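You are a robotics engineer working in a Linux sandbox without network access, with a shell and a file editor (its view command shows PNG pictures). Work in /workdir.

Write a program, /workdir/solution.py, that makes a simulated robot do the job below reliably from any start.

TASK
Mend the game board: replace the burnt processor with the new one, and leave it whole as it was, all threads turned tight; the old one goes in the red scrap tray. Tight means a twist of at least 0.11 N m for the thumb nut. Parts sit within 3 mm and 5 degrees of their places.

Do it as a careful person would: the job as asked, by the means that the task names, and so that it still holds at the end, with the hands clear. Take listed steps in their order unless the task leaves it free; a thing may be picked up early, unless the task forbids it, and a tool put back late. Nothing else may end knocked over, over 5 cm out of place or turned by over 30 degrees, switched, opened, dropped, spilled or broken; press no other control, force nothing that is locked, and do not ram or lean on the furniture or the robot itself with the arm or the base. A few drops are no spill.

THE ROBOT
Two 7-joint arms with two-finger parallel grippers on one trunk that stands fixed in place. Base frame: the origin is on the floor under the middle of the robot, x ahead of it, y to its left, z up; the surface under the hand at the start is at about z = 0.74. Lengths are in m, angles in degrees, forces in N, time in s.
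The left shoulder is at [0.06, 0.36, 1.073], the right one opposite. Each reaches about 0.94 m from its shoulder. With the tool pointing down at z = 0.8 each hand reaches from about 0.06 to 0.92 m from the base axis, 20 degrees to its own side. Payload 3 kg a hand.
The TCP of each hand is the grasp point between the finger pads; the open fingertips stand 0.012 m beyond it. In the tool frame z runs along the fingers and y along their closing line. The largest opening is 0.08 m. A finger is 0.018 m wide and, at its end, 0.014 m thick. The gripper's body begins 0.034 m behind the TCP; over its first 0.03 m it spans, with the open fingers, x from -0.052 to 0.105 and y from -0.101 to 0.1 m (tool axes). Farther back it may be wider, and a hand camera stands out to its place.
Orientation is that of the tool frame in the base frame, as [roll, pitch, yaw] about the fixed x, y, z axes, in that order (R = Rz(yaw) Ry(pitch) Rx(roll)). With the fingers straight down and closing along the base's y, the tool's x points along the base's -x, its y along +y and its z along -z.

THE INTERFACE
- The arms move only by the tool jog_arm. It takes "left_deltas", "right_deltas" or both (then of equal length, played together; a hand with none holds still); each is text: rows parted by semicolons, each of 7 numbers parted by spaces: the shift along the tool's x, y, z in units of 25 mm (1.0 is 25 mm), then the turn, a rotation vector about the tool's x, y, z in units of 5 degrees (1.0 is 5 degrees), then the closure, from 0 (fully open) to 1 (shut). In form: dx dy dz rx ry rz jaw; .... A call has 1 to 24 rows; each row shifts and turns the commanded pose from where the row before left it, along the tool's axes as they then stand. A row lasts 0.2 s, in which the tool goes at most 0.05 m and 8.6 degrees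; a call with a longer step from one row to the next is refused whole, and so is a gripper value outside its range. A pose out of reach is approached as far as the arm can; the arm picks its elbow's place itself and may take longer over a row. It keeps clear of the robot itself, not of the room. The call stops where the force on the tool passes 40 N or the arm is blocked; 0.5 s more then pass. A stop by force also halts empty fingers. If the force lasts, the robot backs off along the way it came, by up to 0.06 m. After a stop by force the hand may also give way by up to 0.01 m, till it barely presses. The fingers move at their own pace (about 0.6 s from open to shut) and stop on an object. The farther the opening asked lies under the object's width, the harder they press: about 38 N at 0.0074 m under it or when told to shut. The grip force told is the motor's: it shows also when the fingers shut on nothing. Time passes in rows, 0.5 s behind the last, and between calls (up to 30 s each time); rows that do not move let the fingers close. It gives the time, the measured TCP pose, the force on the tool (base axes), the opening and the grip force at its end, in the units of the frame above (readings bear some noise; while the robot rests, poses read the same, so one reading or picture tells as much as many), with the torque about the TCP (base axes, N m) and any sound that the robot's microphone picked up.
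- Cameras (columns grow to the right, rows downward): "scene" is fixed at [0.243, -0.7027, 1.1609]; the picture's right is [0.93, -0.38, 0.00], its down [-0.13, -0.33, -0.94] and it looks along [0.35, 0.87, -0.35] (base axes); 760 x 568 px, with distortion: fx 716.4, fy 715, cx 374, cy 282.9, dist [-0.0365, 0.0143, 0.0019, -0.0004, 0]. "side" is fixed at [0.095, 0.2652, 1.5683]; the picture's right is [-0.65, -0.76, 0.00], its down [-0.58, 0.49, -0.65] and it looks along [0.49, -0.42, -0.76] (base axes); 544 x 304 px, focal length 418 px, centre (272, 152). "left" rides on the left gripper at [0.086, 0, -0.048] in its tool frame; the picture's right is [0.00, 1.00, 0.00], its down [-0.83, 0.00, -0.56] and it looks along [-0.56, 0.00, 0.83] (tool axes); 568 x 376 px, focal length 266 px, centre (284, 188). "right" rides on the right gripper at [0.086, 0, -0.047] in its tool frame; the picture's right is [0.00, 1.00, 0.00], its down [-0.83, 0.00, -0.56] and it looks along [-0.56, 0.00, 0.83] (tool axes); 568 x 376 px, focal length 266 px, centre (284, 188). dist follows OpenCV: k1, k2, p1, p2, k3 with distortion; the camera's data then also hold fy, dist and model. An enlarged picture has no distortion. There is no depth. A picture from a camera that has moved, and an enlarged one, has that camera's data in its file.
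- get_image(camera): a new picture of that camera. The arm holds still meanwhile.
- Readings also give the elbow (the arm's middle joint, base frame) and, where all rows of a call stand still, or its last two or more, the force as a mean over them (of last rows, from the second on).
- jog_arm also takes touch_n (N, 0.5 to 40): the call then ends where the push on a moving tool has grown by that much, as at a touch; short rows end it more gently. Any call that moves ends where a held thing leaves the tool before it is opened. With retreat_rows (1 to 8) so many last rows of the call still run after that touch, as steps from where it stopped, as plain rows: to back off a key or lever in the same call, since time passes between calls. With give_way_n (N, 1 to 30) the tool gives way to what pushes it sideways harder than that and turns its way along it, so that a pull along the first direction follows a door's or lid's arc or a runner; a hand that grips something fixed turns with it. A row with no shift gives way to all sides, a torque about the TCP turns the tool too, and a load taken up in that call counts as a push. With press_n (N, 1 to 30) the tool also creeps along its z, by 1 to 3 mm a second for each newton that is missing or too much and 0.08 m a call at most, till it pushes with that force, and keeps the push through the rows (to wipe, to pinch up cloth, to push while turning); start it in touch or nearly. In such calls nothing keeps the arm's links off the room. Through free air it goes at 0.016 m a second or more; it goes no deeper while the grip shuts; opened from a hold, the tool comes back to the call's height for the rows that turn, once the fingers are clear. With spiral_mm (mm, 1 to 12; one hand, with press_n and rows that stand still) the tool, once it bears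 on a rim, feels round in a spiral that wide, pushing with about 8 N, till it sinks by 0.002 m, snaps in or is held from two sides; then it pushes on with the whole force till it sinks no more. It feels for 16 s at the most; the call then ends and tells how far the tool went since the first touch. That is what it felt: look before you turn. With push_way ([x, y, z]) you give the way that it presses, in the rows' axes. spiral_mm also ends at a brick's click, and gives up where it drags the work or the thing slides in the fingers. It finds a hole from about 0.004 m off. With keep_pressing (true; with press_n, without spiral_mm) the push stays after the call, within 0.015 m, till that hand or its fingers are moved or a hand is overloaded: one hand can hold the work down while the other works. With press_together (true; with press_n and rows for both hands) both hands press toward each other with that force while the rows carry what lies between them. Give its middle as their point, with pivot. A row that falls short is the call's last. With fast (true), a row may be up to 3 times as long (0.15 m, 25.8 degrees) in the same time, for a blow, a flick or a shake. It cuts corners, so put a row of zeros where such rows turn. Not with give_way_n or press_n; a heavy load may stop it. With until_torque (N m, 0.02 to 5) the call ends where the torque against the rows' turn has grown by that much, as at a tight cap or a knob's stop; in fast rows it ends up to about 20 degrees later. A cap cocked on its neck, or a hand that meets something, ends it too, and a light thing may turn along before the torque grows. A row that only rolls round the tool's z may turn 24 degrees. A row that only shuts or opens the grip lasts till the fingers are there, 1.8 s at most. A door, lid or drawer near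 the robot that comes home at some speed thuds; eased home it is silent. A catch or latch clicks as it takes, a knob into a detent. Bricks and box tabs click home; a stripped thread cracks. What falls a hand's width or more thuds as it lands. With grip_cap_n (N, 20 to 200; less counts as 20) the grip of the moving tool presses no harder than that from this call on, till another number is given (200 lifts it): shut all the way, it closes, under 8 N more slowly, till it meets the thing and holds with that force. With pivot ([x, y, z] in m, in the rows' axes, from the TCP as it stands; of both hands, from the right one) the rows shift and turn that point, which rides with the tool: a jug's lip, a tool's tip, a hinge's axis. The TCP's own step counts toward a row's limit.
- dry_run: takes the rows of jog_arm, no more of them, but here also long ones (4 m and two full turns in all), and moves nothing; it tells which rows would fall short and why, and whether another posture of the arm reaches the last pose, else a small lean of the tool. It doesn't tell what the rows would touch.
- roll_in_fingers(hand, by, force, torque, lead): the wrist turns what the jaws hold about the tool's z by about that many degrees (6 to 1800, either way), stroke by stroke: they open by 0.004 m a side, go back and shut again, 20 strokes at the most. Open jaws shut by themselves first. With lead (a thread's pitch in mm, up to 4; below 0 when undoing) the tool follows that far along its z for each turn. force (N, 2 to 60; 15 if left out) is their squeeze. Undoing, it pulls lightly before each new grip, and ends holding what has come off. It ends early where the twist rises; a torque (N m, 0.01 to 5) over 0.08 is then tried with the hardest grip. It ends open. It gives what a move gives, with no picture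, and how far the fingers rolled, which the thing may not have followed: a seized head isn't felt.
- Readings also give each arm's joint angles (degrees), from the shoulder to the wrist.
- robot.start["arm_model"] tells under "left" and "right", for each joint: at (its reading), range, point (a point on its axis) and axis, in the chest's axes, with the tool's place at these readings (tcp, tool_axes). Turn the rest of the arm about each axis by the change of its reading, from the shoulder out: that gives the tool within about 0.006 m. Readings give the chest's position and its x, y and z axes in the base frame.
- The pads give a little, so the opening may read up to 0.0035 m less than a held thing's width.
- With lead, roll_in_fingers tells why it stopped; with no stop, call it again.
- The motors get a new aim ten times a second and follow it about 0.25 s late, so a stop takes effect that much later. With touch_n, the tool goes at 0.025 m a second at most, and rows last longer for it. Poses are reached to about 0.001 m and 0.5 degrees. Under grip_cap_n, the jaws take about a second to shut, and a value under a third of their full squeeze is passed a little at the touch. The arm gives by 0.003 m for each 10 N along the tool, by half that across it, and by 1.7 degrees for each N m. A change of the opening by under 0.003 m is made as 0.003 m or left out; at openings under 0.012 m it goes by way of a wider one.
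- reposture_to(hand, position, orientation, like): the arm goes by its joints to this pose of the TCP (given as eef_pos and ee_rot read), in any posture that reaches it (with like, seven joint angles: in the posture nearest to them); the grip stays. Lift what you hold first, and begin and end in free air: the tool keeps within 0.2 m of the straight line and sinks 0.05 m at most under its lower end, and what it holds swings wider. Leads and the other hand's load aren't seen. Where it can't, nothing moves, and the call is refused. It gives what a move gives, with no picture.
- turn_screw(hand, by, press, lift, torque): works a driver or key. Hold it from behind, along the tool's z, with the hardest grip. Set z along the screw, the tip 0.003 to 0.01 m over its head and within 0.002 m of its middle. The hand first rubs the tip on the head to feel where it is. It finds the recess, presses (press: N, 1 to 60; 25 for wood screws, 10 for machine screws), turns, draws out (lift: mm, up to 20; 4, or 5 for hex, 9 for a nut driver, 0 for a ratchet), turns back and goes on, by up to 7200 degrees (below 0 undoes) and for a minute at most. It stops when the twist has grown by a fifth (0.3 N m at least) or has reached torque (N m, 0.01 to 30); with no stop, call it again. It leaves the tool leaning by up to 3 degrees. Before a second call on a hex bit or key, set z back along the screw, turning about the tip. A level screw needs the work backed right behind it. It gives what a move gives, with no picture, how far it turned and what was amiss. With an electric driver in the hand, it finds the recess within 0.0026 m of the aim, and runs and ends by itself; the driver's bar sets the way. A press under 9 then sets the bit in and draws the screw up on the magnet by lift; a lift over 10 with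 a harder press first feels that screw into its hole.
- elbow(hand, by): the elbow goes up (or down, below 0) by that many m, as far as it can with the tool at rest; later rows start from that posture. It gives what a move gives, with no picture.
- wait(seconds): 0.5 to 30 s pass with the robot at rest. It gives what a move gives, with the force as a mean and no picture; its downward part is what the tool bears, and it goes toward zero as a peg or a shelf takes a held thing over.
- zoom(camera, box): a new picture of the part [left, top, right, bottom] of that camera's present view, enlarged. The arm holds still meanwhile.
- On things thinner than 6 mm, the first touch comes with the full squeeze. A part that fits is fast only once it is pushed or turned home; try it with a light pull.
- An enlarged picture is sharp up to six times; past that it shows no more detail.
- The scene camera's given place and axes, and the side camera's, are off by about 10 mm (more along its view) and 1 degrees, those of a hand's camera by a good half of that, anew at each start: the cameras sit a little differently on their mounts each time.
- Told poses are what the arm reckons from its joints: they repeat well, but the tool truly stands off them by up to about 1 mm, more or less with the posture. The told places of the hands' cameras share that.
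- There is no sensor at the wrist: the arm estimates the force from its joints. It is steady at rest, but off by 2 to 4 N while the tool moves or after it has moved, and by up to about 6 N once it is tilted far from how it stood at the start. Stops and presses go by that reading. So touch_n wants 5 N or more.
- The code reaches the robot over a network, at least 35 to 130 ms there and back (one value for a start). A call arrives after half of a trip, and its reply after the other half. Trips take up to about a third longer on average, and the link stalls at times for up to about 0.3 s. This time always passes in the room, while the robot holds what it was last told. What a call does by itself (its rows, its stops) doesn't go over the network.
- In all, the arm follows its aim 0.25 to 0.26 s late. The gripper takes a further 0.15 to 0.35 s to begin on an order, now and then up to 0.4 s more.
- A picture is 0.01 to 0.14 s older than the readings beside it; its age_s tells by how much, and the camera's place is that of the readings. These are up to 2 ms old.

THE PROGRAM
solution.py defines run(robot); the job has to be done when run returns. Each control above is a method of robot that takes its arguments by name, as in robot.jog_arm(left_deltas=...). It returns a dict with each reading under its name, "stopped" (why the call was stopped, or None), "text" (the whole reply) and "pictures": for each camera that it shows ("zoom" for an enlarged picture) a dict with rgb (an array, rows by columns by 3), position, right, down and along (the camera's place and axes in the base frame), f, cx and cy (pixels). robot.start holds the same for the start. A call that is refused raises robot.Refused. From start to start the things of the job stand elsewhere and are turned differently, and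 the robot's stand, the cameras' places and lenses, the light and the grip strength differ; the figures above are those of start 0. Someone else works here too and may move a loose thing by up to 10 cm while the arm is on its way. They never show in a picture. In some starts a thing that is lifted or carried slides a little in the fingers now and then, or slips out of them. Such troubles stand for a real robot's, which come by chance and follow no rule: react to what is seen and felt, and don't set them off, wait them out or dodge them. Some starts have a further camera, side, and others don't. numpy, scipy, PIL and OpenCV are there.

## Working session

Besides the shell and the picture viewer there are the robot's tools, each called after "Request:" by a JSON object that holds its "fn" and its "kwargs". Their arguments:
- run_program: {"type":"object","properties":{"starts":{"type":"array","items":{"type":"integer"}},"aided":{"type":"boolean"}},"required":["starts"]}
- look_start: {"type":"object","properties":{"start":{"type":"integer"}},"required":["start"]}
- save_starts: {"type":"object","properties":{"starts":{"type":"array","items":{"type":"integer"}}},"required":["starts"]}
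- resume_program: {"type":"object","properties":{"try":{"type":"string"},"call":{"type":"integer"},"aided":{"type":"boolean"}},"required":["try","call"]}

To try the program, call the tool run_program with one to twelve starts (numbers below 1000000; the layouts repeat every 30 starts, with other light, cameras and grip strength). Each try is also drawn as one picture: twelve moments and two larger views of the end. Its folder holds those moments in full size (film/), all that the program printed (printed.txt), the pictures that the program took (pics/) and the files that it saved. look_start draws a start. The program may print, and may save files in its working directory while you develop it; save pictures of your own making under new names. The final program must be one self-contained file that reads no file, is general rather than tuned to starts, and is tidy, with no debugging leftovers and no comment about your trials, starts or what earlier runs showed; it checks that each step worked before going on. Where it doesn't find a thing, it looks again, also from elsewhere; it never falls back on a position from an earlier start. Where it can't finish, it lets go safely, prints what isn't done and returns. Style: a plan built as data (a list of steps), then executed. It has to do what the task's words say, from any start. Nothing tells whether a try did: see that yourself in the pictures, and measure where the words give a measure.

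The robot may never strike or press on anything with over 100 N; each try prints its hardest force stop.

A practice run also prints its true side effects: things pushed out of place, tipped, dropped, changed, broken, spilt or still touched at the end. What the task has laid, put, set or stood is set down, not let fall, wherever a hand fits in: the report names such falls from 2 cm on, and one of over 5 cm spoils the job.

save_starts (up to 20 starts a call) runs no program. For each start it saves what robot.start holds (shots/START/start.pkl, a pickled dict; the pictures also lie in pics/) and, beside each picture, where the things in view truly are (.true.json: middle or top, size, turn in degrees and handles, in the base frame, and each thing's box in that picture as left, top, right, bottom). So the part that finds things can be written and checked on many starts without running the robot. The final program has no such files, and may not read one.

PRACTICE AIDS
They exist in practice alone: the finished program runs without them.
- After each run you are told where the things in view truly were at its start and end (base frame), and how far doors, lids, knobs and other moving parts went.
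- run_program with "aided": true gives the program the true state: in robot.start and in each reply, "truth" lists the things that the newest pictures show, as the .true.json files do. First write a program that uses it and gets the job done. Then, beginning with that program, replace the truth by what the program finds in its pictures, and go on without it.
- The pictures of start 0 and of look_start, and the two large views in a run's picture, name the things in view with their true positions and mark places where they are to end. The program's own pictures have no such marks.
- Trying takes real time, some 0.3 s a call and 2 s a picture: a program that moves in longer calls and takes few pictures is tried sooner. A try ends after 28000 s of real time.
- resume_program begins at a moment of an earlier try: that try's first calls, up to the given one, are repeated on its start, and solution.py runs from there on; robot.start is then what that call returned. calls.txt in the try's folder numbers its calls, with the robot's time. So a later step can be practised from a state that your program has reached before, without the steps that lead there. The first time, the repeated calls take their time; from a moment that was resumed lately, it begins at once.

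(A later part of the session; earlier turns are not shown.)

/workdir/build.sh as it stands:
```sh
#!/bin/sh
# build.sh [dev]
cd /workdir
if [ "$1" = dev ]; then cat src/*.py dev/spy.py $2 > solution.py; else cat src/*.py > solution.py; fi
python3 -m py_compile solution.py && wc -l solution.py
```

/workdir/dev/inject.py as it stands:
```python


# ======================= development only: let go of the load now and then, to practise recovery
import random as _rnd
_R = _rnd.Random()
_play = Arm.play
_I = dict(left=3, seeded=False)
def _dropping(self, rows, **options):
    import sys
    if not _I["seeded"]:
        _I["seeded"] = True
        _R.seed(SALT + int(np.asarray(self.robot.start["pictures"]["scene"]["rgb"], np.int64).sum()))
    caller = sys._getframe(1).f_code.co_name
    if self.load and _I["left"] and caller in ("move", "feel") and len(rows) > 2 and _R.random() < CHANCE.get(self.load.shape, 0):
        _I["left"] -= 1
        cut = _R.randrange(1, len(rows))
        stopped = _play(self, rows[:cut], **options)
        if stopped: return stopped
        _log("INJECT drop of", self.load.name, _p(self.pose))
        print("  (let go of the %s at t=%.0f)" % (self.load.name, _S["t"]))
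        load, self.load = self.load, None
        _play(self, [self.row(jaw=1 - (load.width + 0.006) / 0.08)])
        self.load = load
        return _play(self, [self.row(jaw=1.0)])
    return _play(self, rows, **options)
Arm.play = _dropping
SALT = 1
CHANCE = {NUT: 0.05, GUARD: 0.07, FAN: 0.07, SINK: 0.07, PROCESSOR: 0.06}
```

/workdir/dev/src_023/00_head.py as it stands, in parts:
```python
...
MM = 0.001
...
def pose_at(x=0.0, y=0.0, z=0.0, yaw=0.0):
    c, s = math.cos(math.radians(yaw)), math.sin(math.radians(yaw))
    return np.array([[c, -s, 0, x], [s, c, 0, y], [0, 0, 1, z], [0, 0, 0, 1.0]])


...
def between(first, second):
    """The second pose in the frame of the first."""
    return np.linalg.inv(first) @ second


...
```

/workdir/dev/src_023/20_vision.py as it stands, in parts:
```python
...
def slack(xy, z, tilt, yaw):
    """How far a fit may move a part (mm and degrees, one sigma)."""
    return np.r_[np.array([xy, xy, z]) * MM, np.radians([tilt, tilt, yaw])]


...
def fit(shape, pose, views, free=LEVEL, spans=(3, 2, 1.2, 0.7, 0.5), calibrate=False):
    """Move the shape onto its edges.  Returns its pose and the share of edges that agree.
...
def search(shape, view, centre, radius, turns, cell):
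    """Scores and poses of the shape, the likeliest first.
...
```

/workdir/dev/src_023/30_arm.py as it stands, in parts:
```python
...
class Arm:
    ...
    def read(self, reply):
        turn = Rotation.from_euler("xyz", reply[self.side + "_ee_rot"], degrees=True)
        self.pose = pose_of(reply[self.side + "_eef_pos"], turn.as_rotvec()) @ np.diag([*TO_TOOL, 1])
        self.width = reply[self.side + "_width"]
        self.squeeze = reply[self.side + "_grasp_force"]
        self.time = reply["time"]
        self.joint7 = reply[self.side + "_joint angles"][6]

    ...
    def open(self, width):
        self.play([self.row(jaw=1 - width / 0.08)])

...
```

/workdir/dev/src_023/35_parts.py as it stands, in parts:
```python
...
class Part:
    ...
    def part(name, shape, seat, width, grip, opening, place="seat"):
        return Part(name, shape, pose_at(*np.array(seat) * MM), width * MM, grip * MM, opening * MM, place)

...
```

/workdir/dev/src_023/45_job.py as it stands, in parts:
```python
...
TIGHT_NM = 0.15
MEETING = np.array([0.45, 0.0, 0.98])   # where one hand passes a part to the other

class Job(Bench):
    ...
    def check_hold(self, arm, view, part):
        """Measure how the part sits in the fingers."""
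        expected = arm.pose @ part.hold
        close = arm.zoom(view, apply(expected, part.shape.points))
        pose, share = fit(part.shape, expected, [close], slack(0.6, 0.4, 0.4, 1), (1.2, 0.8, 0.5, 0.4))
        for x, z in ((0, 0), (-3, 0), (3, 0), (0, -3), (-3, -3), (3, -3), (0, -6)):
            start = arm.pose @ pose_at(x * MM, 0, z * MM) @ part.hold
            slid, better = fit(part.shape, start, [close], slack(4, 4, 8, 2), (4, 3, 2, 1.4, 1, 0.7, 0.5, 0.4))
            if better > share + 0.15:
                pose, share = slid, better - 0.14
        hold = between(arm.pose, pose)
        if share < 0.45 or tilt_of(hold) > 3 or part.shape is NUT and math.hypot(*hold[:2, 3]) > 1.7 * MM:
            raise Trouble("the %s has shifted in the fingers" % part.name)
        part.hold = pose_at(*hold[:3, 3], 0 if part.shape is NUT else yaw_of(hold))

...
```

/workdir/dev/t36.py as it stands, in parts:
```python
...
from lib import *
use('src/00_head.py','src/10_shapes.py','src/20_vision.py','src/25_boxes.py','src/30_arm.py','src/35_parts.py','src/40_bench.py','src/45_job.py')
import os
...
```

View /workdir/runs/023_start105/film.png

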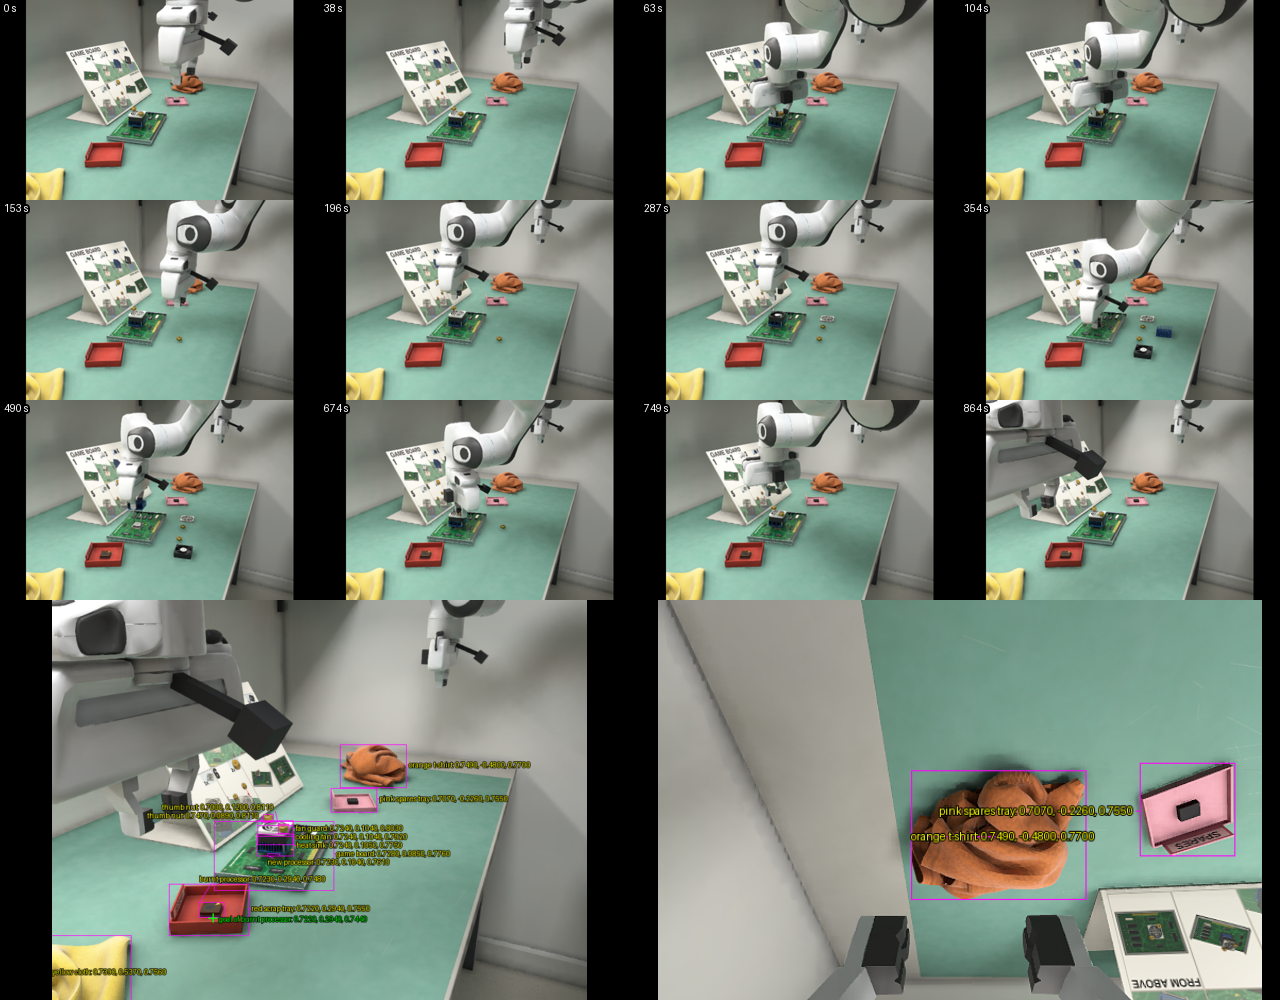

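```bash
cd /workdir; cat > dev/t58.py <<'EOF'
import glob,re,sys
rows=[]
for d in sorted(glob.glob('runs/02[23]_start*')):
    L=open(d+'/log.txt').read().split('\n')
    i=0
    while i<len(L):
        if ' check_hold ' in L[i] and '!!' not in L[i] and '=>' not in L[i]:
            name=re.search(r'<(.*) hand>',L[i]).group(1)
            fits=[];j=i+1
            while 'fit ' in L[j] or 'TRUTH' in L[j]:
                m=re.search(r'fit (\w+) \[.*?\] \((.*?)\) => \((.*?)\) ([\d.]+)',L[j])
                if m: fits.append(([float(v.lstrip('yt')) for v in m.group(2).split()],[float(v.lstrip('yt')) for v in m.group(3).split()],float(m.group(4))))
                j+=1
            res=L[j].strip().split(None,2)[2][:60]
            t=fits[0];b=max(fits[1:],key=lambda f:f[2])
            rows.append((name,d[5:],t[2],b[2],[round(b[1][k]-t[0][k],1) for k in range(3)],b[1][4],res))
            i=j
        i+=1
import collections
by=collections.defaultdict(list)
for r in rows: by['nut' if 'nut' in r[0] else r[0]].append(r)
for k,v in by.items():
    print('==',k,len(v),'tight shares',' '.join('%.2f'%r[2] for r in sorted(v,key=lambda r:r[2])))
    for r in v:
        if r[3]>r[2]+0.08 or r[2]<0.55: print('   ',r[1:])
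EOF
python3 dev/t58.py
```

```text
== new processor 26 tight shares 0.71 0.82 0.84 0.86 0.87 0.87 0.89 0.90 0.90 0.90 0.90 0.91 0.91 0.91 0.91 0.91 0.91 0.93 0.93 0.94 0.95 0.95 0.95 0.96 0.96 0.96
    ('023_start112', 0.71, 0.95, [0.6, -0.2, 0.9], 2.8, 'hold (0.3 -0.1 -15.3 y-0.2 t0.0) [ 0.     0.    -0.003]')
== heat sink 23 tight shares 0.67 0.95 0.96 0.96 0.97 0.97 0.97 0.97 0.97 0.97 0.97 0.98 0.98 0.98 0.98 0.98 0.98 0.98 0.98 0.98 0.99 0.99 0.99
    ('023_start114', 0.67, 0.97, [0.6, -0.1, -3.4], 0.6, 'hold (0.5 0.1 -22.3 y0.3 t0.0) [0.    0.    0.005]')
== fan 23 tight shares 0.81 0.83 0.84 0.85 0.86 0.87 0.88 0.89 0.89 0.90 0.90 0.90 0.90 0.91 0.91 0.91 0.92 0.93 0.93 0.94 0.94 0.96 0.97
== fan guard 23 tight shares 0.81 0.82 0.82 0.82 0.83 0.84 0.84 0.84 0.85 0.85 0.85 0.86 0.86 0.87 0.87 0.88 0.88 0.88 0.89 0.89 0.89 0.90 0.90
== nut 51 tight shares 0.20 0.68 0.76 0.78 0.79 0.80 0.80 0.82 0.82 0.83 0.83 0.83 0.83 0.83 0.83 0.83 0.83 0.84 0.84 0.85 0.87 0.87 0.87 0.87 0.87 0.87 0.87 0.88 0.88 0.89 0.90 0.91 0.91 0.91 0.91 0.92 0.92 0.92 0.92 0.93 0.93 0.93 0.93 0.93 0.93 0.95 0.95 0.95 0.95 0.96 0.96
    ('022_start102', 0.83, 0.92, [3.0, -0.1, -1.2], 1.4, 'hold (0.5 -0.1 -16.0 y0.0 t0.0) [0. 0. 0.]')
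    ('022_start108', 0.87, 0.97, [2.5, -0.2, -1.4], 1.8, 'hold (0.0 -0.3 -15.7 y0.0 t0.0) [0. 0. 0.]')
    ('022_start111', 0.88, 0.97, [2.3, -0.2, 0.0], 1.8, 'hold (0.9 -0.1 -13.7 y0.0 t0.0) [0. 0. 0.]')
    ('023_start105', 0.2, 0.82, [2.3, 0.2, 0.1], 2.0, '!! check_hold Trouble the first nut has shifted in the finge')
    ('023_start105', 0.88, 0.97, [1.7, 0.2, -1.1], 1.2, 'hold (-0.1 -0.1 -15.7 y0.0 t0.0) [0. 0. 0.]')
    ('023_start112', 0.83, 0.99, [2.9, -0.4, -1.4], 1.2, '!! check_hold Trouble the second nut has shifted in the fing')
    ('023_start112', 0.83, 0.96, [2.3, -0.4, -0.9], 0.9, 'hold (0.8 -0.3 -15.1 y0.0 t0.0) [0. 0. 0.]')
    ('023_start115', 0.89, 0.98, [2.4, -0.2, -0.7], 1.8, 'hold (0.1 0.0 -16.1 y0.0 t0.0) [0. 0. 0.]')
    ('023_start119', 0.68, 0.8, [2.0, 0.1, -0.2], 1.3, 'hold (0.7 -0.2 -13.6 y0.0 t0.0) [0. 0. 0.]')
    ('023_start120', 0.83, 0.91, [2.6, -0.2, -1.0], 2.0, 'hold (0.3 0.2 -15.7 y0.0 t0.0) [0. 0. 0.]')
    ('023_start121', 0.87, 0.98, [2.2, -0.3, -0.7], 1.1, 'hold (0.8 -0.1 -15.8 y0.0 t0.0) [0. 0. 0.]')
```

```bash
cd /workdir; python3 - <<'EOF'
p='src/45_job.py'
s=open(p).read()
old=s[s.index("        for x, z in ((0, 0), (-3, 0), (3, 0), (0, -3)"):s.index("        hold = between(arm.pose, pose)\n        if share < 0.45")]
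new='''        if share < 0.78:
            slides = [arm.pose @ pose_at(x * MM, 0, z * MM) @ part.hold for x, z in SLIDES]
            slid, better = max((fit(part.shape, slide, [close], slack(4, 4, 8, 2), (4, 3, 2, 1.4, 1, 0.7, 0.5, 0.4))
                                for slide in slides), key=lambda found: found[1])
            if better > max(0.6, share + 0.15):
                pose, share = slid, better
'''
s=s.replace(old,new)
s=s.replace('''MEETING = np''','''SLIDES = ((0, 0), (-3, 0), (3, 0), (0, -3), (-3, -3), (3, -3), (0, -6))     # of a part in the fingers, in mm
MEETING = np''',1)
open(p,'w').write(s)
EOF
sed -n 1,14p src/45_job.py; grep -n -A18 "def check_hold" src/45_job.py; sed -i 's/^SALT = 1/SALT = 5/' dev/inject.py; ./build.sh dev dev/inject.py
```

```text
# --------------------------------------------------------------------------
# The job
# --------------------------------------------------------------------------

STROKE = 11 * ROLL_ROW
TIGHT_NM = 0.15
SLIDES = ((0, 0), (-3, 0), (3, 0), (0, -3), (-3, -3), (3, -3), (0, -6))     # of a part in the fingers, in mm
MEETING = np.array([0.45, 0.0, 0.98])   # where one hand passes a part to the other


class Job(Bench):
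    def bring(self, name, place):
186:    def check_hold(self, arm, view, part):
187-        """Measure how the part sits in the fingers."""
188-        expected = arm.pose @ part.hold
189-        close = arm.zoom(view, apply(expected, part.shape.points))
190-        pose, share = fit(part.shape, expected, [close], slack(0.6, 0.4, 0.4, 1), (1.2, 0.8, 0.5, 0.4))
191-        if share < 0.78:
192-            slides = [arm.pose @ pose_at(x * MM, 0, z * MM) @ part.hold for x, z in SLIDES]
193-            slid, better = max((fit(part.shape, slide, [close], slack(4, 4, 8, 2), (4, 3, 2, 1.4, 1, 0.7, 0.5, 0.4))
194-                                for slide in slides), key=lambda found: found[1])
195-            if better > max(0.6, share + 0.15):
196-                pose, share = slid, better
197-        hold = between(arm.pose, pose)
198-        if share < 0.45 or tilt_of(hold) > 3 or part.shape is NUT and math.hypot(*hold[:2, 3]) > 1.7 * MM:
199-            raise Trouble("the %s has shifted in the fingers" % part.name)
200-        part.hold = pose_at(*hold[:3, 3], 0 if part.shape is NUT else yaw_of(hold))
201-
202-    def line_up(self, arm, part):
203-        """Bring the part in the hand just over its place.  Returns the hand's pose for it seated."""
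204-        for attempt in range(5):
1827 solution.py
```

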